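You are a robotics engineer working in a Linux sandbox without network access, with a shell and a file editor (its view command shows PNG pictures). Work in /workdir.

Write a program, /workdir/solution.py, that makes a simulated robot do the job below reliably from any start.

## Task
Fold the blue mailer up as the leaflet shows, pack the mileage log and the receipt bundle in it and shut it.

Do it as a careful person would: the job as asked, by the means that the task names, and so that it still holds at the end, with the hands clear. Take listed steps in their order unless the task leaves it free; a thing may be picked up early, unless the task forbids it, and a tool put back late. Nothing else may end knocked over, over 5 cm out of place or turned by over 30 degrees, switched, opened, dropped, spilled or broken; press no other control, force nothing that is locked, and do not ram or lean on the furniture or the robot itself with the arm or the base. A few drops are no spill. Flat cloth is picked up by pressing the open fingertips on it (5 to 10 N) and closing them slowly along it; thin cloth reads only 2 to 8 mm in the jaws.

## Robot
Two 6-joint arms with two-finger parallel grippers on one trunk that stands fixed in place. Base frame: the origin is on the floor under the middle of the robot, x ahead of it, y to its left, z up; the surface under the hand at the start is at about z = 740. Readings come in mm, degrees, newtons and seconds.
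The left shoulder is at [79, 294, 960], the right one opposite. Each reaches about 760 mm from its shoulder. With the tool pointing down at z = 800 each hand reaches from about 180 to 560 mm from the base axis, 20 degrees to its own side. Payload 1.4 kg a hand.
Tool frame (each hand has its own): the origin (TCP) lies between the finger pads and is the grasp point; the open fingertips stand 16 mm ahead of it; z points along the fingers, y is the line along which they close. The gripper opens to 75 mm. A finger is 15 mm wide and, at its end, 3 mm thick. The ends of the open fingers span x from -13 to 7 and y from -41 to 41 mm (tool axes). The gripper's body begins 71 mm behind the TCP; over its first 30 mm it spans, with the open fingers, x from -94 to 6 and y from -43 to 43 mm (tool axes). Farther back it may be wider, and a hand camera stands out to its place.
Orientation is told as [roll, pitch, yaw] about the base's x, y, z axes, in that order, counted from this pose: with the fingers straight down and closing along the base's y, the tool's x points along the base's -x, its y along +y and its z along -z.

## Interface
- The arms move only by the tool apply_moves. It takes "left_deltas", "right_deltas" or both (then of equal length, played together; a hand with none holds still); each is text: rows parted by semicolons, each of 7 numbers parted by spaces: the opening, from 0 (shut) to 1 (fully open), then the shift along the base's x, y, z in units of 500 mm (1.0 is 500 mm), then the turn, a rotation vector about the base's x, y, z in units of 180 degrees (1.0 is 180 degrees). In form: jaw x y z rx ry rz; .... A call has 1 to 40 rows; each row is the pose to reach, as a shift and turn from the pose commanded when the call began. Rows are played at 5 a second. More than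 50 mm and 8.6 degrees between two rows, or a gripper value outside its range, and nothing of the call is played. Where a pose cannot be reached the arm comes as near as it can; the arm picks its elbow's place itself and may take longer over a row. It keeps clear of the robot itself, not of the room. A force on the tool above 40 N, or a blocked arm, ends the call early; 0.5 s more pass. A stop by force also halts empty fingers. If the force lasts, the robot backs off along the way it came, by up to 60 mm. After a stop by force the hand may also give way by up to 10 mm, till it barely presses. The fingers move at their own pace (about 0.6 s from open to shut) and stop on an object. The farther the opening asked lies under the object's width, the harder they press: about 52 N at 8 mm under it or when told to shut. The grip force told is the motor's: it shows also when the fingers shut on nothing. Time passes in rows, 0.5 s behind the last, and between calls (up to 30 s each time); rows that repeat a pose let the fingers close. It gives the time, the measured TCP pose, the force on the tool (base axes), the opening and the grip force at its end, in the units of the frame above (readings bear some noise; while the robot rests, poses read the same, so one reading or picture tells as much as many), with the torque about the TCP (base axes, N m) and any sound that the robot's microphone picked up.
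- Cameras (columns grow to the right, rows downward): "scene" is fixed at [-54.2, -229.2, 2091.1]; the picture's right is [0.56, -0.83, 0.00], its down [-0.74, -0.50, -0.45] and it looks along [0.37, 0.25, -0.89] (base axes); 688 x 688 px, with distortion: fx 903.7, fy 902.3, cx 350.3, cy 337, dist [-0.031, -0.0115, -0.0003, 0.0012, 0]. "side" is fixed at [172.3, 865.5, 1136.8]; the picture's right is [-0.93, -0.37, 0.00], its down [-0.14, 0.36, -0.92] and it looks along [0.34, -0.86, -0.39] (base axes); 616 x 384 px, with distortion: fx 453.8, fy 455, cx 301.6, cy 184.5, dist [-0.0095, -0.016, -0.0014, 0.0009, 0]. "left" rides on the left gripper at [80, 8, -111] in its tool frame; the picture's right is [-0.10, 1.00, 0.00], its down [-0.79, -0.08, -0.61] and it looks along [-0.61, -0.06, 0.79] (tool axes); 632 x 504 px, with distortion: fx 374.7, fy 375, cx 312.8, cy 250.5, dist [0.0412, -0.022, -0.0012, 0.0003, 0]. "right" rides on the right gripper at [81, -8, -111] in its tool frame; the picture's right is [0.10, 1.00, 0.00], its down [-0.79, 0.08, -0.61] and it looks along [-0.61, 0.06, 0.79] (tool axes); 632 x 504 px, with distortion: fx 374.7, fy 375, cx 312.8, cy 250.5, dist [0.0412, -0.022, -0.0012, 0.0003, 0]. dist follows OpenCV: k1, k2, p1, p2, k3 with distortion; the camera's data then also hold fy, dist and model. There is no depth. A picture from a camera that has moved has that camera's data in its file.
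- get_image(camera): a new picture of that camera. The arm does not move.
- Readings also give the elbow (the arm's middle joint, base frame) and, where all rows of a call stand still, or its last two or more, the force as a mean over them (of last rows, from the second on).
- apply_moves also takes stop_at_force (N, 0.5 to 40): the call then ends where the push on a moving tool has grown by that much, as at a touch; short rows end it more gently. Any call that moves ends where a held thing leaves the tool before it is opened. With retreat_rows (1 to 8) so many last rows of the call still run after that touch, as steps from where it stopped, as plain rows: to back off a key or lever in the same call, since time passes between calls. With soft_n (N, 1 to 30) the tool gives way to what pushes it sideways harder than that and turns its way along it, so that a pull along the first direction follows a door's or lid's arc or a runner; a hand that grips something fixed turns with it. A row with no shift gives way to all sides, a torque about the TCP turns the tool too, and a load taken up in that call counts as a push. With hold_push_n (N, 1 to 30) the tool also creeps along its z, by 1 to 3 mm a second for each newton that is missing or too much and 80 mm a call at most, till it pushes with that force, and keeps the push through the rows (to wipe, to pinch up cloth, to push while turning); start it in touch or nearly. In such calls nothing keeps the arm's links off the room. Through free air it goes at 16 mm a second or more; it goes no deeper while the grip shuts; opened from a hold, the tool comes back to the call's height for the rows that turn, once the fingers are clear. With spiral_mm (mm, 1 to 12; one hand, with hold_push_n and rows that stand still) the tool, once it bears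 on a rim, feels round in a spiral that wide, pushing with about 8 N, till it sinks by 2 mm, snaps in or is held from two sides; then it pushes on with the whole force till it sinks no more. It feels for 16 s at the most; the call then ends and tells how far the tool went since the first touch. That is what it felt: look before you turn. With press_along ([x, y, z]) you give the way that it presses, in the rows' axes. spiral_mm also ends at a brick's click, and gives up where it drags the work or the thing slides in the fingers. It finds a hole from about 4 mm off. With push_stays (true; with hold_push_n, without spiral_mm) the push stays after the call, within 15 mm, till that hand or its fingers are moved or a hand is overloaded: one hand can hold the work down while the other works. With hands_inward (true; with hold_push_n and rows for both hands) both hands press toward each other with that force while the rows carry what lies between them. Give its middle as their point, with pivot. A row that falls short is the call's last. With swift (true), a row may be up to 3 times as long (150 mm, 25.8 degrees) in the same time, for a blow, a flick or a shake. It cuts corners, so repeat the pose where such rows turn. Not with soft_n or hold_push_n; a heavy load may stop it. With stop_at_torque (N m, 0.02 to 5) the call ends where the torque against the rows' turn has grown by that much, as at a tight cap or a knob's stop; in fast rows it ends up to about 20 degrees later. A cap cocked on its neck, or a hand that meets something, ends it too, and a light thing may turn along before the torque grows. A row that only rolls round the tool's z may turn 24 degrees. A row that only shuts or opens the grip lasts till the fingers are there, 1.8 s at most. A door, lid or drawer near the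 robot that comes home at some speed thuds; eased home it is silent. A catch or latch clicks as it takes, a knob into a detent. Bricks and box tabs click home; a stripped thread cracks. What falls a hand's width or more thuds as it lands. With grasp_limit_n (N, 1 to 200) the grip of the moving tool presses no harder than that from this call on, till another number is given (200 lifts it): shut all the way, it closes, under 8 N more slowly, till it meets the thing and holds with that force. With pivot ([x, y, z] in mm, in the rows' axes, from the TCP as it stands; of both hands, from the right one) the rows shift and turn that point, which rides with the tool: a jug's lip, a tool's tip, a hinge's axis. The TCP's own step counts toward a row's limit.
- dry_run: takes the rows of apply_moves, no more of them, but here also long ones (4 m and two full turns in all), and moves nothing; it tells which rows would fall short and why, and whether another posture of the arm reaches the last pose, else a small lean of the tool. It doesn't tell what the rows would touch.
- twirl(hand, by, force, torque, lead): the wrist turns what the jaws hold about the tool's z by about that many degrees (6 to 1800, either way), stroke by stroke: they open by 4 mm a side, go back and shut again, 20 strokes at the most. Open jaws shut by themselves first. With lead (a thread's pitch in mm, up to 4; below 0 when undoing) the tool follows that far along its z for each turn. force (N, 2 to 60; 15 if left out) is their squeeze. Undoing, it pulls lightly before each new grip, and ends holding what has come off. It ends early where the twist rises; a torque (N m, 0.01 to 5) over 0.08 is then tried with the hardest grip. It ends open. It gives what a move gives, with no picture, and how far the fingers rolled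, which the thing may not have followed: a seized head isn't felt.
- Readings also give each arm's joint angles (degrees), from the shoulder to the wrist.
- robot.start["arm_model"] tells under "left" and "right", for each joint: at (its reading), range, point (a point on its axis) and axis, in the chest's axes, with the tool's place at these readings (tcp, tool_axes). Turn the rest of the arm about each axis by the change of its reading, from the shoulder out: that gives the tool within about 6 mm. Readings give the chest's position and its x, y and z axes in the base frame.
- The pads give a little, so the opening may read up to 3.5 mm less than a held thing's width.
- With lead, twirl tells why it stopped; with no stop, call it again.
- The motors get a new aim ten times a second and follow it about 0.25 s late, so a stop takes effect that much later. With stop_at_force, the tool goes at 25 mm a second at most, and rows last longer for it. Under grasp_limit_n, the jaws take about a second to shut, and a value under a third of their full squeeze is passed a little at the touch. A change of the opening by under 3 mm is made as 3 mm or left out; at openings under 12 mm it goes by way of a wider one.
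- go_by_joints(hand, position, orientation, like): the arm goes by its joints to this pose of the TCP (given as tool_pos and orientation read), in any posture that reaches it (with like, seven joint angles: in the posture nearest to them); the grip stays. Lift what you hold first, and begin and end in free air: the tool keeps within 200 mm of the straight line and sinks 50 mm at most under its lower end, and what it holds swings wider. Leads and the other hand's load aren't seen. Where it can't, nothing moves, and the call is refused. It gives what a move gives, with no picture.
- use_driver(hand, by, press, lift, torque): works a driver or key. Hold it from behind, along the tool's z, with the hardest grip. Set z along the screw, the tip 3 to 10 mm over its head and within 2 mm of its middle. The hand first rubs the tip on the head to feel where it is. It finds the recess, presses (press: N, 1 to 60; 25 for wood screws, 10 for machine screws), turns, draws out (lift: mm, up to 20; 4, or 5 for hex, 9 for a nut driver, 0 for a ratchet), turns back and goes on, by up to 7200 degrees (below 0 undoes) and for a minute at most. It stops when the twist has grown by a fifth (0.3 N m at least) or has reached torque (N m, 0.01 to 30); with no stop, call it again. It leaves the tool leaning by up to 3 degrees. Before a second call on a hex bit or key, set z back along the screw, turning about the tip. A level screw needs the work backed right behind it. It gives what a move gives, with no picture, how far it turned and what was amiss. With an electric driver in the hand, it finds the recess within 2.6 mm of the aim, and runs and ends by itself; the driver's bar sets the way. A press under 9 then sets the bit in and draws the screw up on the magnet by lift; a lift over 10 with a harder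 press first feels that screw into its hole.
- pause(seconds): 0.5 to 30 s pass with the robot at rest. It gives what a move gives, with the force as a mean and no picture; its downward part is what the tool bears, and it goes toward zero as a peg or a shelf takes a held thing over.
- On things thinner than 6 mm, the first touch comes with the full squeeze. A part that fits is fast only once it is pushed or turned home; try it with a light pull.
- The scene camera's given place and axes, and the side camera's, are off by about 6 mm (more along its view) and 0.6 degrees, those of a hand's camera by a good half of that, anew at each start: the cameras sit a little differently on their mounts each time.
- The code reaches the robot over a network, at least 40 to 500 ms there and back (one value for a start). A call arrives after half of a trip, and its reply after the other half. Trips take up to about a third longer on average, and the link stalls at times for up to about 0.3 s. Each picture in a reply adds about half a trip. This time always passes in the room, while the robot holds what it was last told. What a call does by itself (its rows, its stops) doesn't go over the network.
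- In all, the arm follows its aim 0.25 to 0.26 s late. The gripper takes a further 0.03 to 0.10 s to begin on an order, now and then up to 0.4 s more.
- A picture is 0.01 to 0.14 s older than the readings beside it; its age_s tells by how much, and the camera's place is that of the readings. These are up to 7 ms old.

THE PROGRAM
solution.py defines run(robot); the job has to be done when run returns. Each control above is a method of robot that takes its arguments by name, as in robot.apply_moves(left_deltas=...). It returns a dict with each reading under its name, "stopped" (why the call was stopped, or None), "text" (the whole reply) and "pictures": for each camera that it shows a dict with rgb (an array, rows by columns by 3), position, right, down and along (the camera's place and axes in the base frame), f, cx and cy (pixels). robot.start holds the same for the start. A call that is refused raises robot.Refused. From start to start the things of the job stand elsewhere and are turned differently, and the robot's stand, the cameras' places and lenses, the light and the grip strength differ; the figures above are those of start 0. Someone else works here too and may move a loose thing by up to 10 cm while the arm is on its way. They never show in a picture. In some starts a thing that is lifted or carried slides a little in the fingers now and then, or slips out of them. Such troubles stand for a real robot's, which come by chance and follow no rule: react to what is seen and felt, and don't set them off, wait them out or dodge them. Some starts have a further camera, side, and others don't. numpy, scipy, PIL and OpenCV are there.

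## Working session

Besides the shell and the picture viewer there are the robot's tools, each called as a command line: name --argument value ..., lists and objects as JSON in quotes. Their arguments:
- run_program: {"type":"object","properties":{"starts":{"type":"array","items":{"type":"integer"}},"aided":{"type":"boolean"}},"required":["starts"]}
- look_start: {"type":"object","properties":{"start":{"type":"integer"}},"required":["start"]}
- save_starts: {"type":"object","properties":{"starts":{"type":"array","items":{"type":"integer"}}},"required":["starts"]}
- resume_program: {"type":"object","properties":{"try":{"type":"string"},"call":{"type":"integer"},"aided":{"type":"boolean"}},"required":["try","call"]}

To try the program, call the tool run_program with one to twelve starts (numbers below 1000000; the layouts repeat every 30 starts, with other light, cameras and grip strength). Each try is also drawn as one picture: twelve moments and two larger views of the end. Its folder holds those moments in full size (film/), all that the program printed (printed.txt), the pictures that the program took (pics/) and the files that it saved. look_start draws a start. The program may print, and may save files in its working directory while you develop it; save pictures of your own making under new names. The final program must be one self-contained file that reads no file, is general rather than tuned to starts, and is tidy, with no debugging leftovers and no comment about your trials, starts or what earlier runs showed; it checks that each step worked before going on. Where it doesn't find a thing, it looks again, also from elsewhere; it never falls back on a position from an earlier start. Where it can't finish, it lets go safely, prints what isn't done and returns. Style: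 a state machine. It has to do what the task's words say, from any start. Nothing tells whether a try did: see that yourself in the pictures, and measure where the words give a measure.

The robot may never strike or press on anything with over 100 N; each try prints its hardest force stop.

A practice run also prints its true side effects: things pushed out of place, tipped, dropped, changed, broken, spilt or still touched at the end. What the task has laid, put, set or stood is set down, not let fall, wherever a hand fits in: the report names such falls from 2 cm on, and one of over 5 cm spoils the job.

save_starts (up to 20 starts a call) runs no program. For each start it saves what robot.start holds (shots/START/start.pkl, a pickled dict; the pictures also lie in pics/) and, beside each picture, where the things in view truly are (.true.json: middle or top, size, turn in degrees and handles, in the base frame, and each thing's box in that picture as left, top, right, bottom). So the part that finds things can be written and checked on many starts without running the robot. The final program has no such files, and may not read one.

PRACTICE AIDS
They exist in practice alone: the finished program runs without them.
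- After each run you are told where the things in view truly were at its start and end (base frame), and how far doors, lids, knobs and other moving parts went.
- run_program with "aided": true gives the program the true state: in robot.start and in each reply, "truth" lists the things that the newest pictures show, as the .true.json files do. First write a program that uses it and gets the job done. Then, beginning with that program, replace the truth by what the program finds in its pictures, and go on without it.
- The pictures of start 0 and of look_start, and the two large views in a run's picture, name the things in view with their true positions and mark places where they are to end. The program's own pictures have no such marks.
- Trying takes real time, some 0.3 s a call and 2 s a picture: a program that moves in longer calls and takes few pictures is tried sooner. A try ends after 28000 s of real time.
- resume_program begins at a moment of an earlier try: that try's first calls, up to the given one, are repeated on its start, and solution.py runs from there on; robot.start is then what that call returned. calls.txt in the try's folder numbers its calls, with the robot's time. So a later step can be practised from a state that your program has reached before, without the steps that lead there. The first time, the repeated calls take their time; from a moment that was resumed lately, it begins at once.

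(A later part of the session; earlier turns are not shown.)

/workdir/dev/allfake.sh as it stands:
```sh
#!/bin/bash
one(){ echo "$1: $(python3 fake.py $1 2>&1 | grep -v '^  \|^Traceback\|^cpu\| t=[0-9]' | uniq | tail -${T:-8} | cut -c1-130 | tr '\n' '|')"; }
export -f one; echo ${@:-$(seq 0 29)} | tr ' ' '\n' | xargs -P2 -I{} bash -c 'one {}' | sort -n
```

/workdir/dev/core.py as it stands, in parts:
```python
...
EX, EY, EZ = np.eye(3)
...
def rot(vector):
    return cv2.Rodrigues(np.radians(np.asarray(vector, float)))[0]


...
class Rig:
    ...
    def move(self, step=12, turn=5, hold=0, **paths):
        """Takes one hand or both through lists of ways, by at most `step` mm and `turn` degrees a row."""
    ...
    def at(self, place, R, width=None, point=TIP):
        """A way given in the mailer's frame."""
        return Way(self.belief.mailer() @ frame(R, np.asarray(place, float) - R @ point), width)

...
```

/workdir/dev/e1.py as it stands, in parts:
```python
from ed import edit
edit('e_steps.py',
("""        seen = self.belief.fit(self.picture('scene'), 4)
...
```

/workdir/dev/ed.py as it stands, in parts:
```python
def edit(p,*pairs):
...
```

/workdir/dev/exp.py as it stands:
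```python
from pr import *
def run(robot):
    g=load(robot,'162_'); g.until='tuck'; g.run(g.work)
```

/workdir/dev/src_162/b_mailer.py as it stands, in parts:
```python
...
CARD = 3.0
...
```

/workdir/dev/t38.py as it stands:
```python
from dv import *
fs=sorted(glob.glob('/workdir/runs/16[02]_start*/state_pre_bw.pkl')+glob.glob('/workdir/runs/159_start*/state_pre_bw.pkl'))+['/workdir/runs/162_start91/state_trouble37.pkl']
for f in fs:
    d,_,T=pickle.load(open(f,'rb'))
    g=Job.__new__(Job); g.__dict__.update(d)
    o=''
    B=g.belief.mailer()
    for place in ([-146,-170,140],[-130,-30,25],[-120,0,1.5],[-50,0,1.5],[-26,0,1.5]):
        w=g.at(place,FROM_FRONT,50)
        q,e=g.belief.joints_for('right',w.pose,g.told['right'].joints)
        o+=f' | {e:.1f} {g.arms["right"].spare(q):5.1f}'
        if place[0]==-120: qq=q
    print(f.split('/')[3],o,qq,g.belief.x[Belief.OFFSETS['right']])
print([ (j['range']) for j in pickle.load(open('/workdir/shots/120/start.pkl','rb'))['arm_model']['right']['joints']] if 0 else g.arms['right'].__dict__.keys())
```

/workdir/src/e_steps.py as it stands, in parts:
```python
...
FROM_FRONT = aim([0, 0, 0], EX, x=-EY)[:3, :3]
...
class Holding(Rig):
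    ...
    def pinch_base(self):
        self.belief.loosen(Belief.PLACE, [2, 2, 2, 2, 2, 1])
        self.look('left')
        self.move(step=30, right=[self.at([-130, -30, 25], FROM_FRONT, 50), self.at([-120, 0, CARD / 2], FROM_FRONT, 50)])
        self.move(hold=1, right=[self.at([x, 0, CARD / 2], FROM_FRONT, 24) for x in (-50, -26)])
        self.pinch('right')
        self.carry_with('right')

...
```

```bash
cd /workdir; cat runs/162_start91/printed.txt | cut -c1-300 | head -20; sed -n 30,62p runs/162_start91/calls.txt | cut -c1-150; for s in 68 84 86; do echo == $s; grep -B3 -A3 '^!!' runs/162_start$s/log.txt | grep -v '  flap' | cut -c1-230 | head -40; done
```

```text
30 69.3 s apply_moves
31 72.6 s apply_moves
32 78.4 s apply_moves
33 78.7 s get_image
34 79.3 s get_image
35 79.7 s get_image
36 80.1 s get_image
37 80.6 s get_image
38 89.6 s apply_moves
39 90.8 s apply_moves
40 95.8 s apply_moves
41 97.6 s apply_moves
42 99.0 s apply_moves
43 100.3 s apply_moves
44 101.7 s apply_moves
45 103.0 s apply_moves
46 109.3 s apply_moves
47 111.8 s apply_moves
48 114.4 s apply_moves
49 114.7 s get_image
50 119.4 s apply_moves
51 119.7 s get_image
52 124.6 s apply_moves
53 124.9 s get_image
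54 129.2 s apply_moves
55 129.5 s get_image
56 133.2 s apply_moves
57 133.5 s get_image
58 137.5 s apply_moves
59 138.5 s apply_moves
60 147.3 s apply_moves
61 148.3 s apply_moves
62 151.2 s apply_moves
== 68
  look 35 right 97/111 at [358.2 257.3 741.5] -21 tilt 0 fw=89 bw=85 lfe=90 lbe=90 low=90 lwt=93 liw=87 rbe=60 | TRUE box [352, 250, 742] -22 tilt 1 fw=89 lfe=90 lbe=90 low=90 lwt=92 liw=88 rbe=62 
  look 36 right 58/75 at [357.1 257.1 741.5] -21 tilt 0 fw=89 bw=86 lfe=90 lbe=90 low=90 lwt=93 liw=87 rbe=63 | TRUE box [352, 250, 742] -22 tilt 1 fw=89 bw=88 lfe=90 lbe=90 low=90 lwt=92 liw=88 
  look 37 right 91/116 at [358.2 257.8 741.5] -21 tilt 0 fw=90 bw=86 lfe=90 lbe=90 low=90 lwt=93 liw=87 rfe=91 rbe=62 | TRUE box [353, 250, 742] -22 tilt 1 fw=90 lfe=90 lbe=90 low=90 lwt=92 liw=88 rfe=91 rbe=62 
!! rears work work>work call 159 snap 38
[TROUBLE] t=380 box [353, 250, 742] -22 tilt 1 fw=90 bw=88 l=-2 lfe=90 lbe=90 low=90 lwt=92 liw=88 rfe=91 rbe=62
CP trouble163 call 163 t 380.5
Trouble in trying to turn in the right ears: the check fails
== 84
  look 10 left 94/94 at [252.  291.  741.5] -0 tilt 0  | TRUE box [250, 293, 741] 0 tilt 0  
  look 11 left 50/54 at [363.7 133.  948.8] 55 tilt 6  | TRUE box [365, 138, 946] 55 tilt 6  
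   >> 87.3 ['heard: thud']
!! bw take_hold take_hold>hold_base>pinch_base>pinch call 37 snap 12
[TROUBLE] t=89 box [334, 163, 793] 54 tilt 17 low=2 lwt=2 liw=2 row=2 rwt=2
CP trouble41 call 41 t 89.0
Trouble in trying to fold up the back wall: the right fingers have shut on nothing
CP search_bw_55 call 55 t 123.7
  look 17 scene 230/236 at [346.3 162.5 741.5] 54 tilt 0  | TRUE box [344, 164, 742] 54 tilt 0 rfe=1 
  look 18 left 65/65 at [345.8 162.2 741.5] 54 tilt 0  | TRUE box [344, 164, 742] 54 tilt 0 rfe=1 
!! bw take_hold take_hold>hold_base>take_by_slot call 72 snap 19
[TROUBLE] t=166 box [343, 165, 741] 54 tilt 0 rfe=1
CP trouble76 call 76 t 166.5
Trouble in trying to fold up the back wall: the fingertips do not find the slot
--
  look 89 right 64/67 at [352.4 135.3 741. ] 2 tilt 0 fw=90 bw=90 tf=42 lfe=90 lbe=90 low=87 lwt=92 liw=87 rfe=90 rbe=90 rlw=89 row=90 rwt=93 riw=87 | TRUE box [350, 136, 741] 2 tilt 0 fw=90 bw=90 tf=43 lfe=89 lbe=89 low=90 lwt=93
!! tuck work work>work call 362 snap 90
[TROUBLE] t=826 box [350, 136, 741] 2 tilt 0 fw=90 bw=90 tf=43 lfe=89 lbe=89 low=90 lwt=93 liw=86 rlw=93 rwt=95
CP trouble366 call 366 t 825.5
Trouble in trying to fold the tuck flap: the check fails
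--
  look 99 right 64/68 at [353.8 134.7 741. ] 2 tilt 0 fw=90 bw=90 tf=42 lfe=90 lbe=90 low=87 lwt=91 liw=87 rfe=90 rbe=90 rlw=89 row=91 rwt=93 riw=87 | TRUE box [351, 135, 741] 3 tilt 0 fw=90 bw=90 tf=43 lfe=89 lbe=89 low=90 lwt=93
!! tuck work work>work call 396 snap 100
[TROUBLE] t=896 box [351, 135, 741] 3 tilt 0 fw=90 bw=90 tf=43 lfe=89 lbe=89 low=90 lwt=93 liw=87 rlw=93 rwt=95
CP trouble400 call 400 t 896.2
Trouble in trying to fold the tuck flap: the check fails
--
  look 109 right 64/70 at [354.8 134.5 741.1] 2 tilt 1 fw=90 bw=90 tf=43 lfe=90 lbe=90 low=87 lwt=91 liw=87 rfe=90 rbe=90 rlw=89 row=91 rwt=93 riw=87 | TRUE box [352, 135, 742] 3 tilt 0 fw=90 bw=90 tf=43 lfe=89 lbe=89 low=90 lwt=9
!! tuck work work>work call 430 snap 110
[TROUBLE] t=968 box [352, 135, 742] 3 tilt 0 fw=90 bw=90 tf=43 lfe=89 lbe=89 low=90 lwt=93 liw=87 rlw=93 rwt=95
CP trouble434 call 434 t 967.6
Trouble in trying to fold the tuck flap: the check fails
--
  look 119 right 67/70 at [354.9 134.4 740.9] 2 tilt 1 fw=90 bw=90 tf=43 lfe=90 lbe=90 low=87 lwt=91 liw=87 rfe=90 rbe=90 rlw=89 row=91 rwt=93 riw=87 | TRUE box [352, 135, 741] 3 tilt 0 fw=90 bw=90 tf=43 lfe=89 lbe=89 low=90 lwt=9
!! tuck work work>work call 464 snap 120
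[TROUBLE] t=1039 box [352, 135, 741] 3 tilt 0 fw=90 bw=90 tf=43 lfe=89 lbe=89 low=90 lwt=93 liw=87 rlw=93 rwt=95
CP trouble468 call 468 t 1039.1
Trouble in trying to fold the tuck flap: the check fails
--
  look 129 right 68/71 at [356.  134.4 740.8] 2 tilt 1 fw=91 bw=90 tf=43 lfe=90 lbe=90 low=87 lwt=91 liw=87 rfe=90 rbe=90 rlw=89 row=90 rwt=93 riw=87 | TRUE box [353, 135, 741] 3 tilt 0 fw=90 bw=90 tf=43 lfe=89 lbe=89 low=90 lwt=9
== 86
  look 35 right 97/105 at [357.9 253.6 741.5] -22 tilt 0 fw=90 bw=86 lfe=90 lbe=90 low=90 lwt=93 liw=87 rbe=43 | TRUE box [370, 253, 742] -22 tilt 0 fw=89 lfe=89 lbe=89 llw=-1 low=90 lwt=93 liw=88 rbe=44 
  look 36 right 58/74 at [357.7 253.8 741.5] -22 tilt 0 fw=90 bw=86 lfe=90 lbe=90 low=90 lwt=93 liw=87 rbe=44 | TRUE box [370, 253, 742] -22 tilt 0 fw=89 bw=88 lfe=89 lbe=89 llw=-1 low=90 lwt=93 liw=88 
  look 37 right 96/115 at [360.6 256.1 741.5] -22 tilt 0 fw=90 bw=86 lfe=90 lbe=90 low=90 lwt=93 liw=87 rfe=90 rbe=43 | TRUE box [371, 254, 742] -22 tilt 0 fw=90 lfe=90 lbe=90 llw=-1 low=90 lwt=93 liw=88 rfe=92 rbe=44 
!! rears work work>work call 157 snap 38
[TROUBLE] t=416 box [371, 254, 742] -22 tilt 0 fw=90 bw=88 l=-2 lfe=89 llw=-1 low=90 lwt=93 liw=88 rfe=92 rbe=44
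CP trouble161 call 161 t 416.0
Trouble in trying to turn in the right ears: the check fails
--
  item 54 scene receipt [9.1 1.4 0. ]  in box 
  item 55 scene mileage [ 7. -1.  0.]  in box 
  item 56 right mileage [15.  1.  0.]  in box 
!! log work work>work>pack>pick>grasp call 233 snap 57
[TROUBLE] t=584 box [361, 138, 742] 2 tilt 0 fw=90 bw=89 l=-1 llw=-1 low=90 lwt=95 liw=84 rwt=95 riw=84
CP trouble237 call 237 t 583.9
Trouble in trying to pack the mileage log: the fingers do not have the mileage log
--
  look 90 right 61/63 at [345.4 135.5 740.5] 3 tilt 0 fw=90 bw=90 tf=41 lfe=90 lbe=90 low=88 lwt=90 liw=87 rfe=90 rbe=90 rlw=88 row=91 rwt=93 riw=86 | TRUE box [356, 136, 741] 3 tilt 0 fw=90 bw=90 tf=42 lfe=89 lbe=89 low=90 lwt=95
!! tuck work work>work call 341 snap 91
[TROUBLE] t=805 box [356, 136, 741] 3 tilt 0 fw=90 bw=90 tf=42 lfe=89 lbe=89 low=90 lwt=95 liw=85 rlw=90 rwt=95 riw=84
CP trouble345 call 345 t 805.0
Trouble in trying to fold the tuck flap: the check fails
--
  look 100 right 61/64 at [345.9 136.3 740.5] 3 tilt 0 fw=90 bw=90 tf=42 lfe=90 lbe=90 low=89 lwt=89 liw=87 rfe=90 rbe=90 rlw=87 row=91 rwt=93 riw=86 | TRUE box [357, 136, 741] 3 tilt 0 fw=90 bw=90 tf=42 lfe=89 lbe=89 low=90 lwt=9
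!! tuck work work>work call 375 snap 101
[TROUBLE] t=880 box [357, 136, 741] 3 tilt 0 fw=90 bw=90 tf=42 lfe=89 lbe=89 low=90 lwt=95 liw=85 rlw=90 rwt=95 riw=84
CP trouble379 call 379 t 880.1
Trouble in trying to fold the tuck flap: the check fails
--
  look 110 right 67/68 at [346.8 136.6 740.3] 3 tilt 0 fw=90 bw=90 tf=42 lfe=90 lbe=90 low=89 lwt=89 liw=87 rfe=90 rbe=90 rlw=87 row=91 rwt=93 riw=86 | TRUE box [358, 137, 741] 3 tilt 0 fw=90 bw=90 tf=42 lfe=89 lbe=89 low=90 lwt=9
!! tuck work work>work call 409 snap 111
[TROUBLE] t=956 box [358, 137, 741] 3 tilt 0 fw=90 bw=90 tf=42 lfe=89 lbe=89 low=90 lwt=95 liw=85 rbe=89 rlw=90 rwt=95
CP trouble413 call 413 t 956.2
Trouble in trying to fold the tuck flap: the check fails
--
  look 120 right 64/66 at [346.9 136.5 740.3] 3 tilt 0 fw=90 bw=90 tf=42 lfe=90 lbe=90 low=89 lwt=89 liw=87 rfe=90 rbe=90 rlw=87 row=91 rwt=93 riw=87 | TRUE box [358, 137, 741] 3 tilt 0 fw=90 bw=90 tf=42 lfe=89 lbe=89 low=90 lwt=9
!! tuck work work>work call 443 snap 121
[TROUBLE] t=1032 box [358, 137, 741] 3 tilt 0 fw=90 bw=90 tf=42 lfe=89 lbe=89 low=90 lwt=95 liw=85 rbe=89 rlw=90 rwt=95
CP trouble447 call 447 t 1031.7
Trouble in trying to fold the tuck flap: the check fails
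--
```

```bash
cd /workdir; for r in 142 152 159 160 162; do for d in runs/${r}_start*; do n=$(grep -c thud $d/log.txt); t=$(grep '^Trouble' $d/log.txt | sed 's/Trouble in trying to //; s/the //g' | cut -c1-70 | uniq -c | sed 's/^ *//' | tr '\n' ';'); f=$(grep -c 'passed its limit' $d/log.txt); if [ -n "$t" -o $n != 0 -o $f != 0 ]; then echo "${d#runs/} thud=$n F40=$f $t"; fi; done; done | cut -c1-260
```

```text
142_start33 thud=0 F40=0 1 pack receipt bundle: fingers do not have receipt bundle;
142_start35 thud=0 F40=0 2 shut lid: check fails;
142_start49 thud=0 F40=0 1 fold up back wall: right fingers have shut on nothing;
142_start52 thud=0 F40=0 1 shut lid: check fails;1 shut lid: right camera does not show mailer where it should be;1 shut lid: right fingers have shut on nothing;1 shut lid: right hand finds no clear way to [389. 174. 841.];1 shut lid: right hand finds no clear
142_start53 thud=0 F40=0 1 turn in right ears: check fails;
152_start59 thud=0 F40=0 1 turn in right ears: check fails;
152_start61 thud=0 F40=0 1 fold right wing: check fails;1 fold tuck flap: tuck flap does not fold;1 shut lid: check fails;
152_start62 thud=0 F40=0 1 turn in right ears: check fails;3 shut lid: cameras do not show lid where it should be;1 shut lid: right fingers have shut on nothing;1 shut lid: right camera does not show mailer where it should be;
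152_start64 thud=1 F40=2 1 fold up back wall: a move was cut short: stopped in row 1 (left hand):;4 fold up back wall: mailer is nowhere to be seen;
152_start65 thud=0 F40=0 5 shut lid: cameras do not show lid where it should be;
152_start66 thud=0 F40=0 2 shut lid: cameras do not show lid where it should be;1 shut lid: right fingers have shut on nothing;1 shut lid: cameras do not show lid where it should be;1 shut lid: right fingers have shut on nothing;
159_start67 thud=0 F40=0 1 shut lid: lid does not come down;1 shut lid: cameras do not show lid where it should be;1 shut lid: right hand cannot reach [423. 126. 806.];1 shut lid: right hand finds no clear way to [423. 123. 841.];1 shut lid: right hand finds n
159_start68 thud=0 F40=0 1 shut lid: lid does not come down;1 shut lid: left hand cannot reach [301. 185. 876.];1 shut lid: lid does not come down;1 shut lid: cameras do not show lid where it should be;1 shut lid: a move was cut short: out of reach;
159_start72 thud=0 F40=0 5 lock left side: jaws do not flatten wall;
159_start74 thud=0 F40=0 5 fold up back wall: blank has been moved;
159_start78 thud=0 F40=0 1 turn in left ears: check fails;
160_start67 thud=0 F40=0 1 fold tuck flap: check fails;
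160_start68 thud=0 F40=0 1 fold tuck flap: tuck flap does not fold;4 fold tuck flap: right hand finds no clear way to [442.  95. 968.];
160_start72 thud=0 F40=0 1 lock left side: fingers are not astride wall;1 turn in right ears: left fingers have shut on nothing;3 pack receipt bundle: fingers do not have receipt bundle;
160_start74 thud=0 F40=0 5 fold up back wall: blank has been moved;
160_start83 thud=0 F40=0 2 lock left side: jaws do not flatten wall;3 lock left side: check fails;
160_start84 thud=0 F40=0 2 lock left side: jaws do not flatten wall;
160_start85 thud=0 F40=0 2 fold tuck flap: tuck flap does not fold;
162_start68 thud=0 F40=1 1 turn in right ears: check fails;
162_start74 thud=0 F40=0 5 fold right wing: scene camera does not show mailer where it should be;
162_start83 thud=0 F40=0 5 fold tuck flap: check fails;
162_start84 thud=1 F40=0 1 fold up back wall: right fingers have shut on nothing;1 fold up back wall: fingertips do not find slot;5 fold tuck flap: check fails;
162_start85 thud=0 F40=0 5 fold tuck flap: check fails;
162_start86 thud=0 F40=0 1 turn in right ears: check fails;1 pack mileage log: fingers do not have mileage log;5 fold tuck flap: check fails;
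162_start87 thud=0 F40=0 5 fold tuck flap: check fails;
162_start88 thud=0 F40=0 5 fold tuck flap: check fails;
162_start89 thud=0 F40=0 1 turn in right ears: check fails;
162_start91 thud=0 F40=1 1 fold up back wall: right hand cannot reach [288.  22. 946.];5 pack receipt bundle: item is out of reach;
```

```bash
cd /workdir/dev; python3 - <<'E'
from ed import edit
edit('e_steps.py',
("        self.move(step=30, right=[self.at([-130, -30, 25], FROM_FRONT, 50), self.at([-120, 0, CARD / 2], FROM_FRONT, 50)])\n",
"        dipped = rot(EY * 10) @ FROM_FRONT\n        self.move(step=30, right=[self.at([-130, -30, 25], dipped, 50), self.at([-120, 0, CARD / 2], dipped, 50)])\n"))
E
python3 mk.py; sed -i 's/w=g.at(place,FROM_FRONT,50)/w=g.at(place,rot(EY*10)@FROM_FRONT if place[0] in(-120,-130) else FROM_FRONT,50)/' t38.py; python3 t38.py | tail -8; grep -n "^WALL_X\|^WALL_H\|^CARD\|WALL_X," ../src/b_mailer.py | head; cd ..; time ./allfake.sh 3 8 2>&1 | tail -12 | cut -c1-200
```

```text
162_start86  | 0.0  27.3 | 0.0  20.0 | 0.0  19.9 | 0.0  12.7 | 0.0  15.1 [ 66.    0.2 155.1 -52.2 100.9 -85.1] [ 0.1 -1.6  3.   0.5 -0.7 -0.8]
162_start87  | 0.0  26.2 | 0.0  20.9 | 0.0  19.9 | 0.0  19.2 | 0.0  21.1 [ 62.9  -3.2 155.1 -44.4  95.9 -85.8] [ 0.8 -1.2  1.6 -1.6  1.  -1.2]
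162_start88  | 0.0  23.8 | 0.0  21.4 | 0.0  20.6 | 0.0  18.4 | 0.0  20.4 [ 65.3  -2.4 154.4 -45.6  98.2 -88.2] [-0.5 -1.2  2.2 -1.3 -0.   1.5]
162_start89  | 0.0  23.6 | 0.0  18.9 | 0.0  18.4 | 0.0  12.0 | 0.0  14.2 [ 68.1  -3.1 156.6 -51.9 100.1 -88.3] [-2.2 -0.1  1.2  3.2 -0.6  1.9]
162_start90  | 0.0  27.2 | 0.0  20.1 | 0.0  19.4 | 0.0  16.6 | 0.0  18.7 [ 65.2  -3.4 155.6 -47.3  98.7 -84.9] [-0.1 -0.4  1.4 -0.1 -0.3 -1.5]
162_start91  | 0.0  23.0 | 0.0  17.5 | 0.0  17.9 | 0.0  10.2 | 0.0  13.1 [ 65.2   3.4 157.1 -56.8  97.7 -90.9] [ 0.1 -1.   2.2 -1.5  1.5  4.3]
162_start91  | 0.0  24.7 | 0.0  16.2 | 0.0  16.9 | 0.0   7.5 | 0.0  10.6 [ 64.7   5.  158.1 -60.7  97.8 -90.1] [ 0.1 -1.   2.1 -1.5  1.6  4.3]
dict_keys(['at', 'limits', 'points', 'axes', 'tool'])
5:CARD = 3.0
6:WALL_X, WALL_H = 46.5, 55.0
30:        corners((WALL_X, -OUTER_Y), (WALL_X, OUTER_Y), (-WALL_X, OUTER_Y), (-WALL_X, -OUTER_Y)))
32:    add('front wall', 'base', (WALL_X, 0), (1, 0), [[(WALL_X, -EAR_Y)], rim, [(WALL_X, EAR_Y)]], sx=-1)
33:    add('back wall', 'base', (WALL_X, 0), (1, 0),
34:        corners((WALL_X, -EAR_Y), (LID_X, -EAR_Y), (LID_X, EAR_Y), (WALL_X, EAR_Y)))
bash: line 740: ./allfake.sh: No such file or directory
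real	0m0.003s
user	0m0.005s
sys	0m0.000s
```

```bash
cd /workdir/dev; time ./allfake.sh 3 8 2>&1 | tail -12 | cut -c1-200; printf 'from dv import *\ndef run(robot):\n    Dev(robot).run()\n' > exp.py; cp -r ../src src_166
```

```text
3: LEAFLET lift_blank left -5|LEAFLET lift_blank left 0|LEAFLET lift_blank left 5|The mailer is folded, packed and shut.|
8: LEAFLET raise_strip right 0|LEAFLET raise_strip right -15|LEAFLET press_down right -15|LEAFLET press_down right -20|LEAFLET press_down right -25|LEAFLET press_down right -30|LEAFLET press_down righ
real	0m7.386s
user	0m14.290s
sys	0m0.090s
```

run_program --starts '[74,91,84,87,88,92,93,94,95,96,97,98]' --aided true

```text
start 74: the program ran to its end; ended at 786 s after 376 calls; force stops 0; side effects: none; picture: runs/166_start74/film.png
truly, at the start (base frame, mm): blue mailer middle [242.0, 129.0, 741.0], turned -105.0 degrees; mileage log middle [301.0, -246.0, 752.0], turned 58.0 degrees; blue mailer inside top [246.0, 128.0, 743.0], turned -105.0 degrees; receipt bundle middle [381.0, -306.0, 752.0], turned 49.0 degrees; records tray middle [341.0, -276.0, 745.0], turned 54.0 degrees; blue mailer back wall middle [314.0, 110.0, 741.0], turned to -0.0 degrees (shut 90.0, open 0.0); blue mailer right back ear middle [286.0, 14.0, 741.0], turned to 0.0 degrees (shut 90.0, open 0.0); blue mailer right outer wall middle [214.0, 22.0, 741.0], turned to -0.0 degrees (shut 90.0, open 0.0); blue mailer right wall top middle [206.0, -8.0, 741.0], turned to -0.0 degrees (shut 90.0, open 0.0); blue mailer front wall middle [171.0, 148.0, 741.0], turned to 0.0 degrees (shut 90.0, open 0.0); blue mailer right front ear middle [146.0, 51.0, 741.0], turned to -0.0 degrees (shut 90.0, open 0.0);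 blue mailer right lid wing middle [360.0, 3.0, 741.0], turned to 0.0 degrees (shut 90.0, open 0.0); blue mailer lid middle [384.0, 92.0, 741.0], turned to -0.0 degrees (shut 90.0, open 0.0); blue mailer right inner wall middle [198.0, -37.0, 741.0], turned to -0.0 degrees (shut 90.0, open 0.0); blue mailer left back ear middle [338.0, 208.0, 741.0], turned to 0.0 degrees (shut 90.0, open 0.0); blue mailer left outer wall middle [270.0, 237.0, 741.0], turned to -0.0 degrees (shut 90.0, open 0.0)
truly, at the end (base frame, mm): blue mailer middle [398.0, 138.0, 741.0], turned -81.0 degrees; mileage log middle [408.0, 140.0, 751.0], turned 100.0 degrees; receipt bundle middle [402.0, 139.0, 767.0], turned 98.0 degrees; records tray middle [342.0, -276.0, 745.0], turned 54.0 degrees; blue mailer left wall top middle [385.0, 217.0, 796.0], turned to 92.0 degrees (shut 90.0, open 0.0); blue mailer left outer wall middle [385.0, 221.0, 769.0], turned to 89.5 degrees (shut 90.0, open 0.0); blue mailer left inner wall middle [386.0, 214.0, 770.0], turned to 87.2 degrees (shut 90.0, open 0.0); blue mailer left lid wing middle [388.0, 209.0, 775.0], turned to 92.3 degrees (shut 90.0, open 0.0); blue mailer lid middle [398.0, 138.0, 794.0], turned to 91.5 degrees (shut 90.0, open 0.0); blue mailer front wall middle [351.0, 131.0, 769.0], turned to 89.1 degrees (shut 90.0, open 0.0); blue mailer tuck flap middle [354.0, 131.0, 768.0], turned to 88.0 degrees (shut 90.0, open 0.0); blue mailer back wall middle [443.0, 145.0, 769.0], turned to 91.4 degrees (shut 90.0, open 0.0); blue mailer right lid wing middle [410.0, 68.0, 775.0], turned to 93.6 degrees (shut 90.0, open 0.0); blue mailer right wall top middle [410.0, 59.0, 796.0], turned to 94.8 degrees (shut 90.0, open 0.0); blue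 mailer right outer wall middle [411.0, 56.0, 769.0], turned to 89.5 degrees (shut 90.0, open 0.0)
truly, parts that move: blue mailer back wall turns from 90 (shut) to 0 (open) degrees: -0 at the start, -0.1 to 153.5 on the way, 91.4 at the end; blue mailer right back ear turns from 90 (shut) to 0 (open) degrees: 0 at the start, -53.6 to 156.7 on the way, 89.4 at the end; blue mailer right outer wall turns from 90 (shut) to 0 (open) degrees: -0 at the start, -2.3 to 90.4 on the way, 89.5 at the end; blue mailer right wall top turns from 90 (shut) to 0 (open) degrees: -0 at the start, -0 to 99.2 on the way, 94.8 at the end; blue mailer front wall turns from 90 (shut) to 0 (open) degrees: 0 at the start, 0 to 100.3 on the way, 89.1 at the end; blue mailer right front ear turns from 90 (shut) to 0 (open) degrees: -0 at the start, -0 to 157.1 on the way, 89.4 at the end; blue mailer right lid wing turns from 90 (shut) to 0 (open) degrees: 0 at the start, 0 to 158.4 on the way, 93.6 at the end; blue mailer lid turns from 90 (shut) to 0 (open) degrees: -0 at the start, -3.7 to 91.5 on the way, 91.5 at the end

start 91: the program ran to its end; ended at 896 s after 403 calls; force stops 0; side effects: none; picture: runs/166_start91/film.png
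truly, at the start (base frame, mm): blue mailer middle [263.0, 173.0, 741.0], turned -101.0 degrees; mileage log middle [350.0, -213.0, 752.0], turned -119.0 degrees; blue mailer inside top [267.0, 173.0, 743.0], turned -101.0 degrees; receipt bundle middle [266.0, -159.0, 752.0], turned -128.0 degrees; blue mailer back wall middle [336.0, 159.0, 741.0], turned to -0.0 degrees (shut 90.0, open 0.0); blue mailer left back ear middle [354.0, 257.0, 741.0], turned to 0.0 degrees (shut 90.0, open 0.0); blue mailer lid middle [407.0, 145.0, 741.0], turned to -0.0 degrees (shut 90.0, open 0.0); blue mailer left lid wing middle [425.0, 235.0, 741.0], turned to 0.0 degrees (shut 90.0, open 0.0); blue mailer left outer wall middle [285.0, 282.0, 741.0], turned to -0.0 degrees (shut 90.0, open 0.0); blue mailer left wall top middle [291.0, 313.0, 741.0], turned to -0.0 degrees (shut 90.0, open 0.0); blue mailer right back ear middle [315.0, 61.0, 741.0], turned to 0.0 degrees (shut 90.0, open 0.0); blue mailer left inner wall middle [297.0, 342.0, 741.0], turned to -0.0 degrees (shut 90.0, open 0.0); blue mailer front wall middle [191.0, 188.0, 741.0], turned to 0.0 degrees (shut 90.0, open 0.0); blue mailer left front ear middle [212.0, 286.0, 741.0], turned to -0.0 degrees (shut 90.0, open 0.0); blue mailer tuck flap middle [474.0, 131.0, 741.0], turned to -0.0 degrees (shut 90.0, open 0.0); blue mailer right lid wing middle [389.0, 55.0, 741.0], turned to 0.0 degrees (shut 90.0, open 0.0)
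truly, at the end (base frame, mm): blue mailer middle [418.0, 128.0, 741.0], turned -83.0 degrees; receipt bundle middle [423.0, 127.0, 767.0], turned -85.0 degrees; blue mailer left wall top middle [408.0, 208.0, 796.0], turned to 93.5 degrees (shut 90.0, open 0.0); blue mailer left outer wall middle [408.0, 211.0, 769.0], turned to 89.5 degrees (shut 90.0, open 0.0); blue mailer left inner wall middle [409.0, 204.0, 769.0], turned to 85.7 degrees (shut 90.0, open 0.0); blue mailer left lid wing middle [411.0, 199.0, 775.0], turned to 92.1 degrees (shut 90.0, open 0.0); records tray middle [308.0, -186.0, 745.0], turned -123.0 degrees; blue mailer lid middle [419.0, 128.0, 794.0], turned to 91.5 degrees (shut 90.0, open 0.0); blue mailer front wall middle [372.0, 122.0, 769.0], turned to 89.1 degrees (shut 90.0, open 0.0); blue mailer tuck flap middle [375.0, 123.0, 768.0], turned to 88.0 degrees (shut 90.0, open 0.0); blue mailer back wall middle [464.0, 134.0, 769.0], turned to 91.4 degrees (shut 90.0, open 0.0); mailer leaflet middle [643.0, 269.0, 873.0], turned -73.0 degrees; blue mailer right lid wing middle [429.0, 58.0, 775.0], turned to 94.1 degrees (shut 90.0, open 0.0); blue mailer right wall top middle [428.0, 49.0, 796.0], turned to 94.5 degrees (shut 90.0, open 0.0); blue mailer right outer wall middle [429.0, 45.0, 769.0], turned to 89.5 degrees (shut 90.0, open 0.0)
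truly, parts that move: blue mailer back wall turns from 90 (shut) to 0 (open) degrees: -0 at the start, -0.7 to 153.9 on the way, 91.4 at the end; blue mailer left back ear turns from 90 (shut) to 0 (open) degrees: 0 at the start, -59.7 to 151.9 on the way, 89.4 at the end; blue mailer lid turns from 90 (shut) to 0 (open) degrees: -0 at the start, -2.5 to 91.5 on the way, 91.5 at the end; blue mailer left lid wing turns from 90 (shut) to 0 (open) degrees: 0 at the start, -0.9 to 160.7 on the way, 92.1 at the end; blue mailer left outer wall turns from 90 (shut) to 0 (open) degrees: -0 at the start, -3.3 to 90.5 on the way, 89.5 at the end; blue mailer left wall top turns from 90 (shut) to 0 (open) degrees: -0 at the start, -0.2 to 99.2 on the way, 93.5 at the end; blue mailer right back ear turns from 90 (shut) to 0 (open) degrees: 0 at the start, -59.6 to 152 on the way, 89.4 at the end; blue mailer left inner wall turns from 90 (shut) to 0 (open) degrees: -0 at the start, -0 to 101.9 on the way, 85.7 at the end

start 84: the program ran to its end; ended at 879 s after 396 calls; force stops 0; side effects: none; picture: runs/166_start84/film.png
truly, at the start (base frame, mm): blue mailer middle [250.0, 293.0, 741.0], turned -90.0 degrees; mileage log middle [322.0, -94.0, 752.0], turned 3.0 degrees; blue mailer inside top [254.0, 293.0, 743.0], turned -90.0 degrees; receipt bundle middle [320.0, -194.0, 752.0], turned -6.0 degrees; blue mailer right inner wall middle [250.0, 121.0, 741.0], turned to -0.0 degrees (shut 90.0, open 0.0); blue mailer right wall top middle [250.0, 151.0, 741.0], turned to -0.0 degrees (shut 90.0, open 0.0); records tray middle [321.0, -144.0, 745.0], turned -1.0 degrees; blue mailer right outer wall middle [250.0, 182.0, 741.0],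 turned to -0.0 degrees (shut 90.0, open 0.0); blue mailer front wall middle [176.0, 293.0, 741.0], turned to 0.0 degrees (shut 90.0, open 0.0); blue mailer back wall middle [324.0, 293.0, 741.0], turned to -0.0 degrees (shut 90.0, open 0.0); blue mailer right back ear middle [322.0, 193.0, 741.0], turned to 0.0 degrees (shut 90.0, open 0.0); blue mailer left outer wall middle [250.0, 404.0, 741.0], turned to -0.0 degrees (shut 90.0, open 0.0); blue mailer left front ear middle [177.0, 393.0, 741.0], turned to -0.0 degrees (shut 90.0, open 0.0); blue mailer left back ear middle [322.0, 393.0, 741.0], turned to 0.0 degrees (shut 90.0, open 0.0); blue mailer right front ear middle [177.0, 193.0, 741.0], turned to -0.0 degrees (shut 90.0, open 0.0); blue mailer left wall top middle [250.0, 435.0, 741.0], turned to -0.0 degrees (shut 90.0, open 0.0)
truly, at the end (base frame, mm): blue mailer middle [392.0, 136.0, 741.0], turned -80.0 degrees; mileage log middle [404.0, 130.0, 751.0], turned 99.0 degrees; receipt bundle middle [397.0, 133.0, 767.0], turned 102.0 degrees; blue mailer left wall top middle [378.0, 215.0, 796.0], turned to 94.6 degrees (shut 90.0, open 0.0); blue mailer left outer wall middle [377.0, 219.0, 769.0], turned to 89.5 degrees (shut 90.0, open 0.0); blue mailer left inner wall middle [378.0, 212.0, 769.0], turned to 84.6 degrees (shut 90.0, open 0.0); blue mailer left lid wing middle [381.0, 206.0, 775.0], turned to 93.8 degrees (shut 90.0, open 0.0); records tray middle [321.0, -144.0, 745.0], turned -1.0 degrees; blue mailer lid middle [392.0, 136.0, 794.0], turned to 91.5 degrees (shut 90.0, open 0.0); blue mailer front wall middle [345.0, 128.0, 769.0], turned to 89.1 degrees (shut 90.0, open 0.0); blue mailer tuck flap middle [348.0, 129.0, 768.0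], turned to 88.0 degrees (shut 90.0, open 0.0); blue mailer back wall middle [437.0, 144.0, 769.0], turned to 91.4 degrees (shut 90.0, open 0.0); blue mailer right wall top middle [405.0, 57.0, 796.0], turned to 94.8 degrees (shut 90.0, open 0.0); blue mailer right inner wall middle [405.0, 61.0, 769.0], turned to 84.5 degrees (shut 90.0, open 0.0); blue mailer right front ear middle [379.0, 53.0, 768.0], turned to 89.4 degrees (shut 90.0, open 0.0); blue mailer right outer wall middle [406.0, 54.0, 769.0], turned to 89.5 degrees (shut 90.0, open 0.0)
truly, parts that move: blue mailer right inner wall turns from 90 (shut) to 0 (open) degrees: -0 at the start, -0 to 110.7 on the way, 84.5 at the end; blue mailer right wall top turns from 90 (shut) to 0 (open) degrees: -0 at the start, -0 to 99.5 on the way, 94.8 at the end; blue mailer right outer wall turns from 90 (shut) to 0 (open) degrees: -0 at the start, -0.4 to 90.4 on the way, 89.5 at the end; blue mailer front wall turns from 90 (shut) to 0 (open) degrees: 0 at the start, 0 to 97.7 on the way, 89.1 at the end; blue mailer back wall turns from 90 (shut) to 0 (open) degrees: -0 at the start, -0.4 to 158 on the way, 91.4 at the end; blue mailer right back ear turns from 90 (shut) to 0 (open) degrees: 0 at the start, -68.9 to 152.8 on the way, 89.4 at the end; blue mailer left outer wall turns from 90 (shut) to 0 (open) degrees: -0 at the start, -2.7 to 90.4 on the way, 89.5 at the end; blue mailer left front ear turns from 90 (shut) to 0 (open) degrees: -0 at the start, -0 to 157.6 on the way, 89.4 at the end

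start 87: the program ran to its end; ended at 709 s after 370 calls; force stops 0; side effects: none; picture: runs/166_start87/film.png
truly, at the start (base frame, mm): blue mailer middle [377.0, 93.0, 741.0], turned -98.0 degrees; mileage log middle [536.0, -284.0, 752.0], turned -127.0 degrees; blue mailer inside top [381.0, 93.0, 743.0], turned -98.0 degrees; receipt bundle middle [461.0, -219.0, 752.0], turned -136.0 degrees; blue mailer left inner wall middle [400.0, 264.0, 741.0], turned to -0.0 degrees (shut 90.0, open 0.0); blue mailer left wall top middle [396.0, 234.0, 741.0], turned to -0.0 degrees (shut 90.0, open 0.0); blue mailer left front ear middle [319.0, 202.0, 741.0], turned to -0.0 degrees (shut 90.0, open 0.0); blue mailer left outer wall middle [392.0, 203.0, 741.0], turned to -0.0 degrees (shut 90.0, open 0.0); blue mailer left back ear middle [462.0, 183.0, 741.0], turned to 0.0 degrees (shut 90.0, open 0.0); records tray middle [499.0, -251.0, 745.0], turned -131.0 degrees; blue mailer front wall middle [304.0, 103.0, 741.0], turned to 0.0 degrees (shut 90.0, open 0.0)
truly, at the end (base frame, mm): blue mailer middle [356.0, 253.0, 741.0], turned -98.0 degrees; mileage log middle [362.0, 242.0, 751.0], turned -95.0 degrees; blue mailer inside top [360.0, 252.0, 743.0], turned -98.0 degrees; receipt bundle middle [358.0, 249.0, 767.0], turned -96.0 degrees; blue mailer left lid wing middle [413.0, 337.0, 841.0], turned to 0.6 degrees (shut 90.0, open 0.0); blue mailer left wall top middle [368.0, 332.0, 796.0], turned to 91.8 degrees (shut 90.0, open 0.0); blue mailer tuck flap middle [378.0, 250.0, 897.0], turned to 61.6 degrees (shut 90.0, open 0.0); blue mailer left front ear middle [341.0, 336.0, 768.0], turned to 89.4 degrees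 (shut 90.0, open 0.0); blue mailer left outer wall middle [368.0, 336.0, 769.0], turned to 89.5 degrees (shut 90.0, open 0.0); blue mailer left inner wall middle [367.0, 328.0, 770.0], turned to 87.4 degrees (shut 90.0, open 0.0); blue mailer lid middle [400.0, 246.0, 841.0], turned to 0.8 degrees (shut 90.0, open 0.0); blue mailer front wall middle [310.0, 260.0, 769.0], turned to 89.5 degrees (shut 90.0, open 0.0); blue mailer back wall middle [402.0, 246.0, 769.0], turned to 90.6 degrees (shut 90.0, open 0.0); blue mailer right lid wing middle [371.0, 180.0, 841.0], turned to 96.3 degrees (shut 90.0, open 0.0); blue mailer right wall top middle [344.0, 173.0, 796.0], turned to 93.7 degrees (shut 90.0, open 0.0); blue mailer right inner wall middle [345.0, 177.0, 769.0], turned to 85.6 degrees (shut 90.0, open 0.0)
truly, parts that move: blue mailer left inner wall turns from 90 (shut) to 0 (open) degrees: -0 at the start, -0.5 to 111.6 on the way, 87.4 at the end; blue mailer left wall top turns from 90 (shut) to 0 (open) degrees: -0 at the start, -0.1 to 99.3 on the way, 91.8 at the end; blue mailer left front ear turns from 90 (shut) to 0 (open) degrees: -0 at the start, -0 to 157.7 on the way, 89.4 at the end; blue mailer left outer wall turns from 90 (shut) to 0 (open) degrees: -0 at the start, -3.8 to 90.5 on the way, 89.5 at the end; blue mailer left back ear turns from 90 (shut) to 0 (open) degrees: 0 at the start, -39.5 to 154.9 on the way, 89.4 at the end; blue mailer front wall turns from 90 (shut) to 0 (open) degrees: 0 at the start, -2.3 to 104 on the way, 89.5 at the end; blue mailer left lid wing turns from 90 (shut) to 0 (open) degrees: 0 at the start, -1.3 to 2.5 on the way, 0.6 at the end; blue mailer right inner wall turns from 90 (shut) to 0 (open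) degrees: -0 at the start, -0 to 110.3 on the way, 85.6 at the end

start 88: the program ran to its end; ended at 780 s after 382 calls; force stops 0; side effects: none; picture: runs/166_start88/film.png
truly, at the start (base frame, mm): blue mailer middle [360.0, 185.0, 741.0], turned -76.0 degrees; mileage log middle [507.0, -163.0, 752.0], turned 8.0 degrees; blue mailer inside top [363.0, 186.0, 743.0], turned -76.0 degrees; receipt bundle middle [514.0, -263.0, 752.0], turned -1.0 degrees; blue mailer right front ear middle [314.0, 70.0, 741.0], turned to -0.0 degrees (shut 90.0, open 0.0); blue mailer front wall middle [288.0, 167.0, 741.0], turned to 0.0 degrees (shut 90.0, open 0.0); blue mailer right outer wall middle [387.0, 77.0, 741.0], turned to -0.0 degrees (shut 90.0, open 0.0); blue mailer right wall top middle [394.0, 47.0, 741.0], turned to -0.0 degrees (shut 90.0, open 0.0); blue mailer right inner wall middle [401.0, 18.0, 741.0], turned to -0.0 degrees (shut 90.0, open 0.0); blue mailer right back ear middle [454.0, 105.0, 741.0], turned to 0.0 degrees (shut 90.0, open 0.0); blue mailer back wall middle [431.0, 203.0, 741.0], turned to -0.0 degrees (shut 90.0, open 0.0); blue mailer left front ear middle [265.0, 264.0, 741.0], turned to -0.0 degrees (shut 90.0, open 0.0); blue mailer left outer wall middle [332.0, 292.0, 741.0], turned to -0.0 degrees (shut 90.0, open 0.0); blue mailer left wall top middle [325.0, 322.0, 741.0], turned to -0.0 degrees (shut 90.0, open 0.0); blue mailer left back ear middle [405.0, 299.0, 741.0], turned to 0.0 degrees (shut 90.0, open 0.0); blue mailer right lid wing middle [524.0, 131.0, 741.0], turned to 0.0 degrees (shut 90.0, open 0.0)
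truly, at the end (base frame, mm): blue mailer middle [382.0, 144.0, 741.0], turned -80.0 degrees; mileage log middle [393.0, 142.0, 751.0], turned 101.0 degrees; blue mailer inside top [386.0, 145.0, 743.0], turned -80.0 degrees; receipt bundle middle [387.0, 142.0, 767.0], turned 101.0 degrees; blue mailer left wall top middle [367.0, 223.0, 796.0], turned to 94.4 degrees (shut 90.0, open 0.0); blue mailer left outer wall middle [367.0, 227.0, 769.0], turned to 89.5 degrees (shut 90.0, open 0.0); blue mailer left inner wall middle [368.0, 220.0, 769.0], turned to 84.8 degrees (shut 90.0, open 0.0); blue mailer left lid wing middle [370.0, 214.0, 775.0], turned to 95.0 degrees (shut 90.0, open 0.0); blue mailer left back ear middle [393.0, 228.0, 767.0], turned to 89.4 degrees (shut 90.0, open 0.0); blue mailer lid middle [382.0, 144.0, 794.0], turned to 91.5 degrees (shut 90.0, open 0.0); blue mailer front wall middle [335.0, 136.0, 769.0], turned to 89.1 degrees (shut 90.0, open 0.0); blue mailer tuck flap middle [338.0, 137.0, 768.0], turned to 88.0 degrees (shut 90.0, open 0.0); blue mailer back wall middle [427.0, 152.0, 769.0], turned to 91.4 degrees (shut 90.0, open 0.0); records tray middle [511.0, -213.0, 745.0], turned 4.0 degrees; blue mailer right wall top middle [396.0, 65.0, 796.0], turned to 94.3 degrees (shut 90.0, open 0.0); blue mailer right lid wing middle [396.0, 74.0, 775.0], turned to 91.4 degrees (shut 90.0, open 0.0)
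truly, parts that move: blue mailer right front ear turns from 90 (shut) to 0 (open) degrees: -0 at the start, -0 to 159.7 on the way, 89.4 at the end; blue mailer front wall turns from 90 (shut) to 0 (open) degrees: 0 at the start, 0 to 100.9 on the way, 89.1 at the end; blue mailer right outer wall turns from 90 (shut) to 0 (open) degrees: -0 at the start, -0.2 to 90.3 on the way, 89.5 at the end; blue mailer right wall top turns from 90 (shut) to 0 (open) degrees: -0 at the start, -0 to 99.2 on the way, 94.3 at the end; blue mailer right inner wall turns from 90 (shut) to 0 (open) degrees: -0 at the start, -0.1 to 110.5 on the way, 85 at the end; blue mailer right back ear turns from 90 (shut) to 0 (open) degrees: 0 at the start, -75.6 to 149.6 on the way, 89.4 at the end; blue mailer back wall turns from 90 (shut) to 0 (open) degrees: -0 at the start, -0.2 to 160.9 on the way, 91.4 at the end; blue mailer left front ear turns from 90 (shut) to 0 (open) degrees: -0 at the start, -0 to 159.4 on the way, 89.4 at the end

start 92: the program ran to its end; ended at 782 s after 381 calls; force stops 0; side effects: none; picture: runs/166_start92/film.png
truly, at the start (base frame, mm): blue mailer middle [271.0, 93.0, 741.0], turned -75.0 degrees; mileage log middle [469.0, -384.0, 752.0], turned -115.0 degrees; blue mailer inside top [275.0, 94.0, 743.0], turned -75.0 degrees; receipt bundle middle [381.0, -336.0, 752.0], turned -124.0 degrees; blue mailer right outer wall middle [301.0, -14.0, 741.0], turned to -0.0 degrees (shut 90.0, open 0.0); blue mailer right front ear middle [228.0, -23.0, 741.0], turned to -0.0 degrees (shut 90.0, open 0.0); blue mailer right wall top middle [309.0, -44.0, 741.0], turned to -0.0 degrees (shut 90.0, open 0.0); blue mailer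 right back ear middle [368.0, 15.0, 741.0], turned to 0.0 degrees (shut 90.0, open 0.0); blue mailer front wall middle [200.0, 74.0, 741.0], turned to 0.0 degrees (shut 90.0, open 0.0); blue mailer right inner wall middle [316.0, -73.0, 741.0], turned to -0.0 degrees (shut 90.0, open 0.0); blue mailer back wall middle [343.0, 112.0, 741.0], turned to -0.0 degrees (shut 90.0, open 0.0); blue mailer right lid wing middle [437.0, 43.0, 741.0], turned to 0.0 degrees (shut 90.0, open 0.0); blue mailer lid middle [413.0, 131.0, 741.0], turned to -0.0 degrees (shut 90.0, open 0.0); blue mailer left front ear middle [175.0, 170.0, 741.0], turned to -0.0 degrees (shut 90.0, open 0.0); blue mailer left outer wall middle [242.0, 200.0, 741.0], turned to -0.0 degrees (shut 90.0, open 0.0); blue mailer left back ear middle [315.0, 208.0, 741.0], turned to 0.0 degrees (shut 90.0, open 0.0)
truly, at the end (base frame, mm): blue mailer middle [379.0, 140.0, 741.0], turned -78.0 degrees; mileage log middle [389.0, 139.0, 751.0], turned -80.0 degrees; blue mailer inside top [383.0, 140.0, 743.0], turned -78.0 degrees; receipt bundle middle [382.0, 138.0, 767.0], turned -79.0 degrees; records tray middle [425.0, -360.0, 745.0], turned -119.0 degrees; blue mailer left wall top middle [363.0, 218.0, 796.0], turned to 92.7 degrees (shut 90.0, open 0.0); blue mailer left outer wall middle [362.0, 221.0, 769.0], turned to 89.5 degrees (shut 90.0, open 0.0); blue mailer left front ear middle [336.0, 213.0, 768.0], turned to 89.4 degrees (shut 90.0, open 0.0); blue mailer left inner wall middle [363.0, 214.0, 769.0], turned to 86.5 degrees (shut 90.0, open 0.0); blue mailer left lid wing middle [366.0, 209.0, 775.0], turned to 95.2 degrees (shut 90.0, open 0.0); blue mailer left back ear middle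 [388.0, 223.0, 767.0], turned to 89.4 degrees (shut 90.0, open 0.0); blue mailer lid middle [379.0, 140.0, 794.0], turned to 91.2 degrees (shut 90.0, open 0.0); blue mailer front wall middle [333.0, 130.0, 769.0], turned to 89.1 degrees (shut 90.0, open 0.0); blue mailer tuck flap middle [336.0, 131.0, 768.0], turned to 88.3 degrees (shut 90.0, open 0.0); blue mailer back wall middle [424.0, 149.0, 769.0], turned to 91.4 degrees (shut 90.0, open 0.0); blue mailer right wall top middle [395.0, 61.0, 796.0], turned to 94.7 degrees (shut 90.0, open 0.0)
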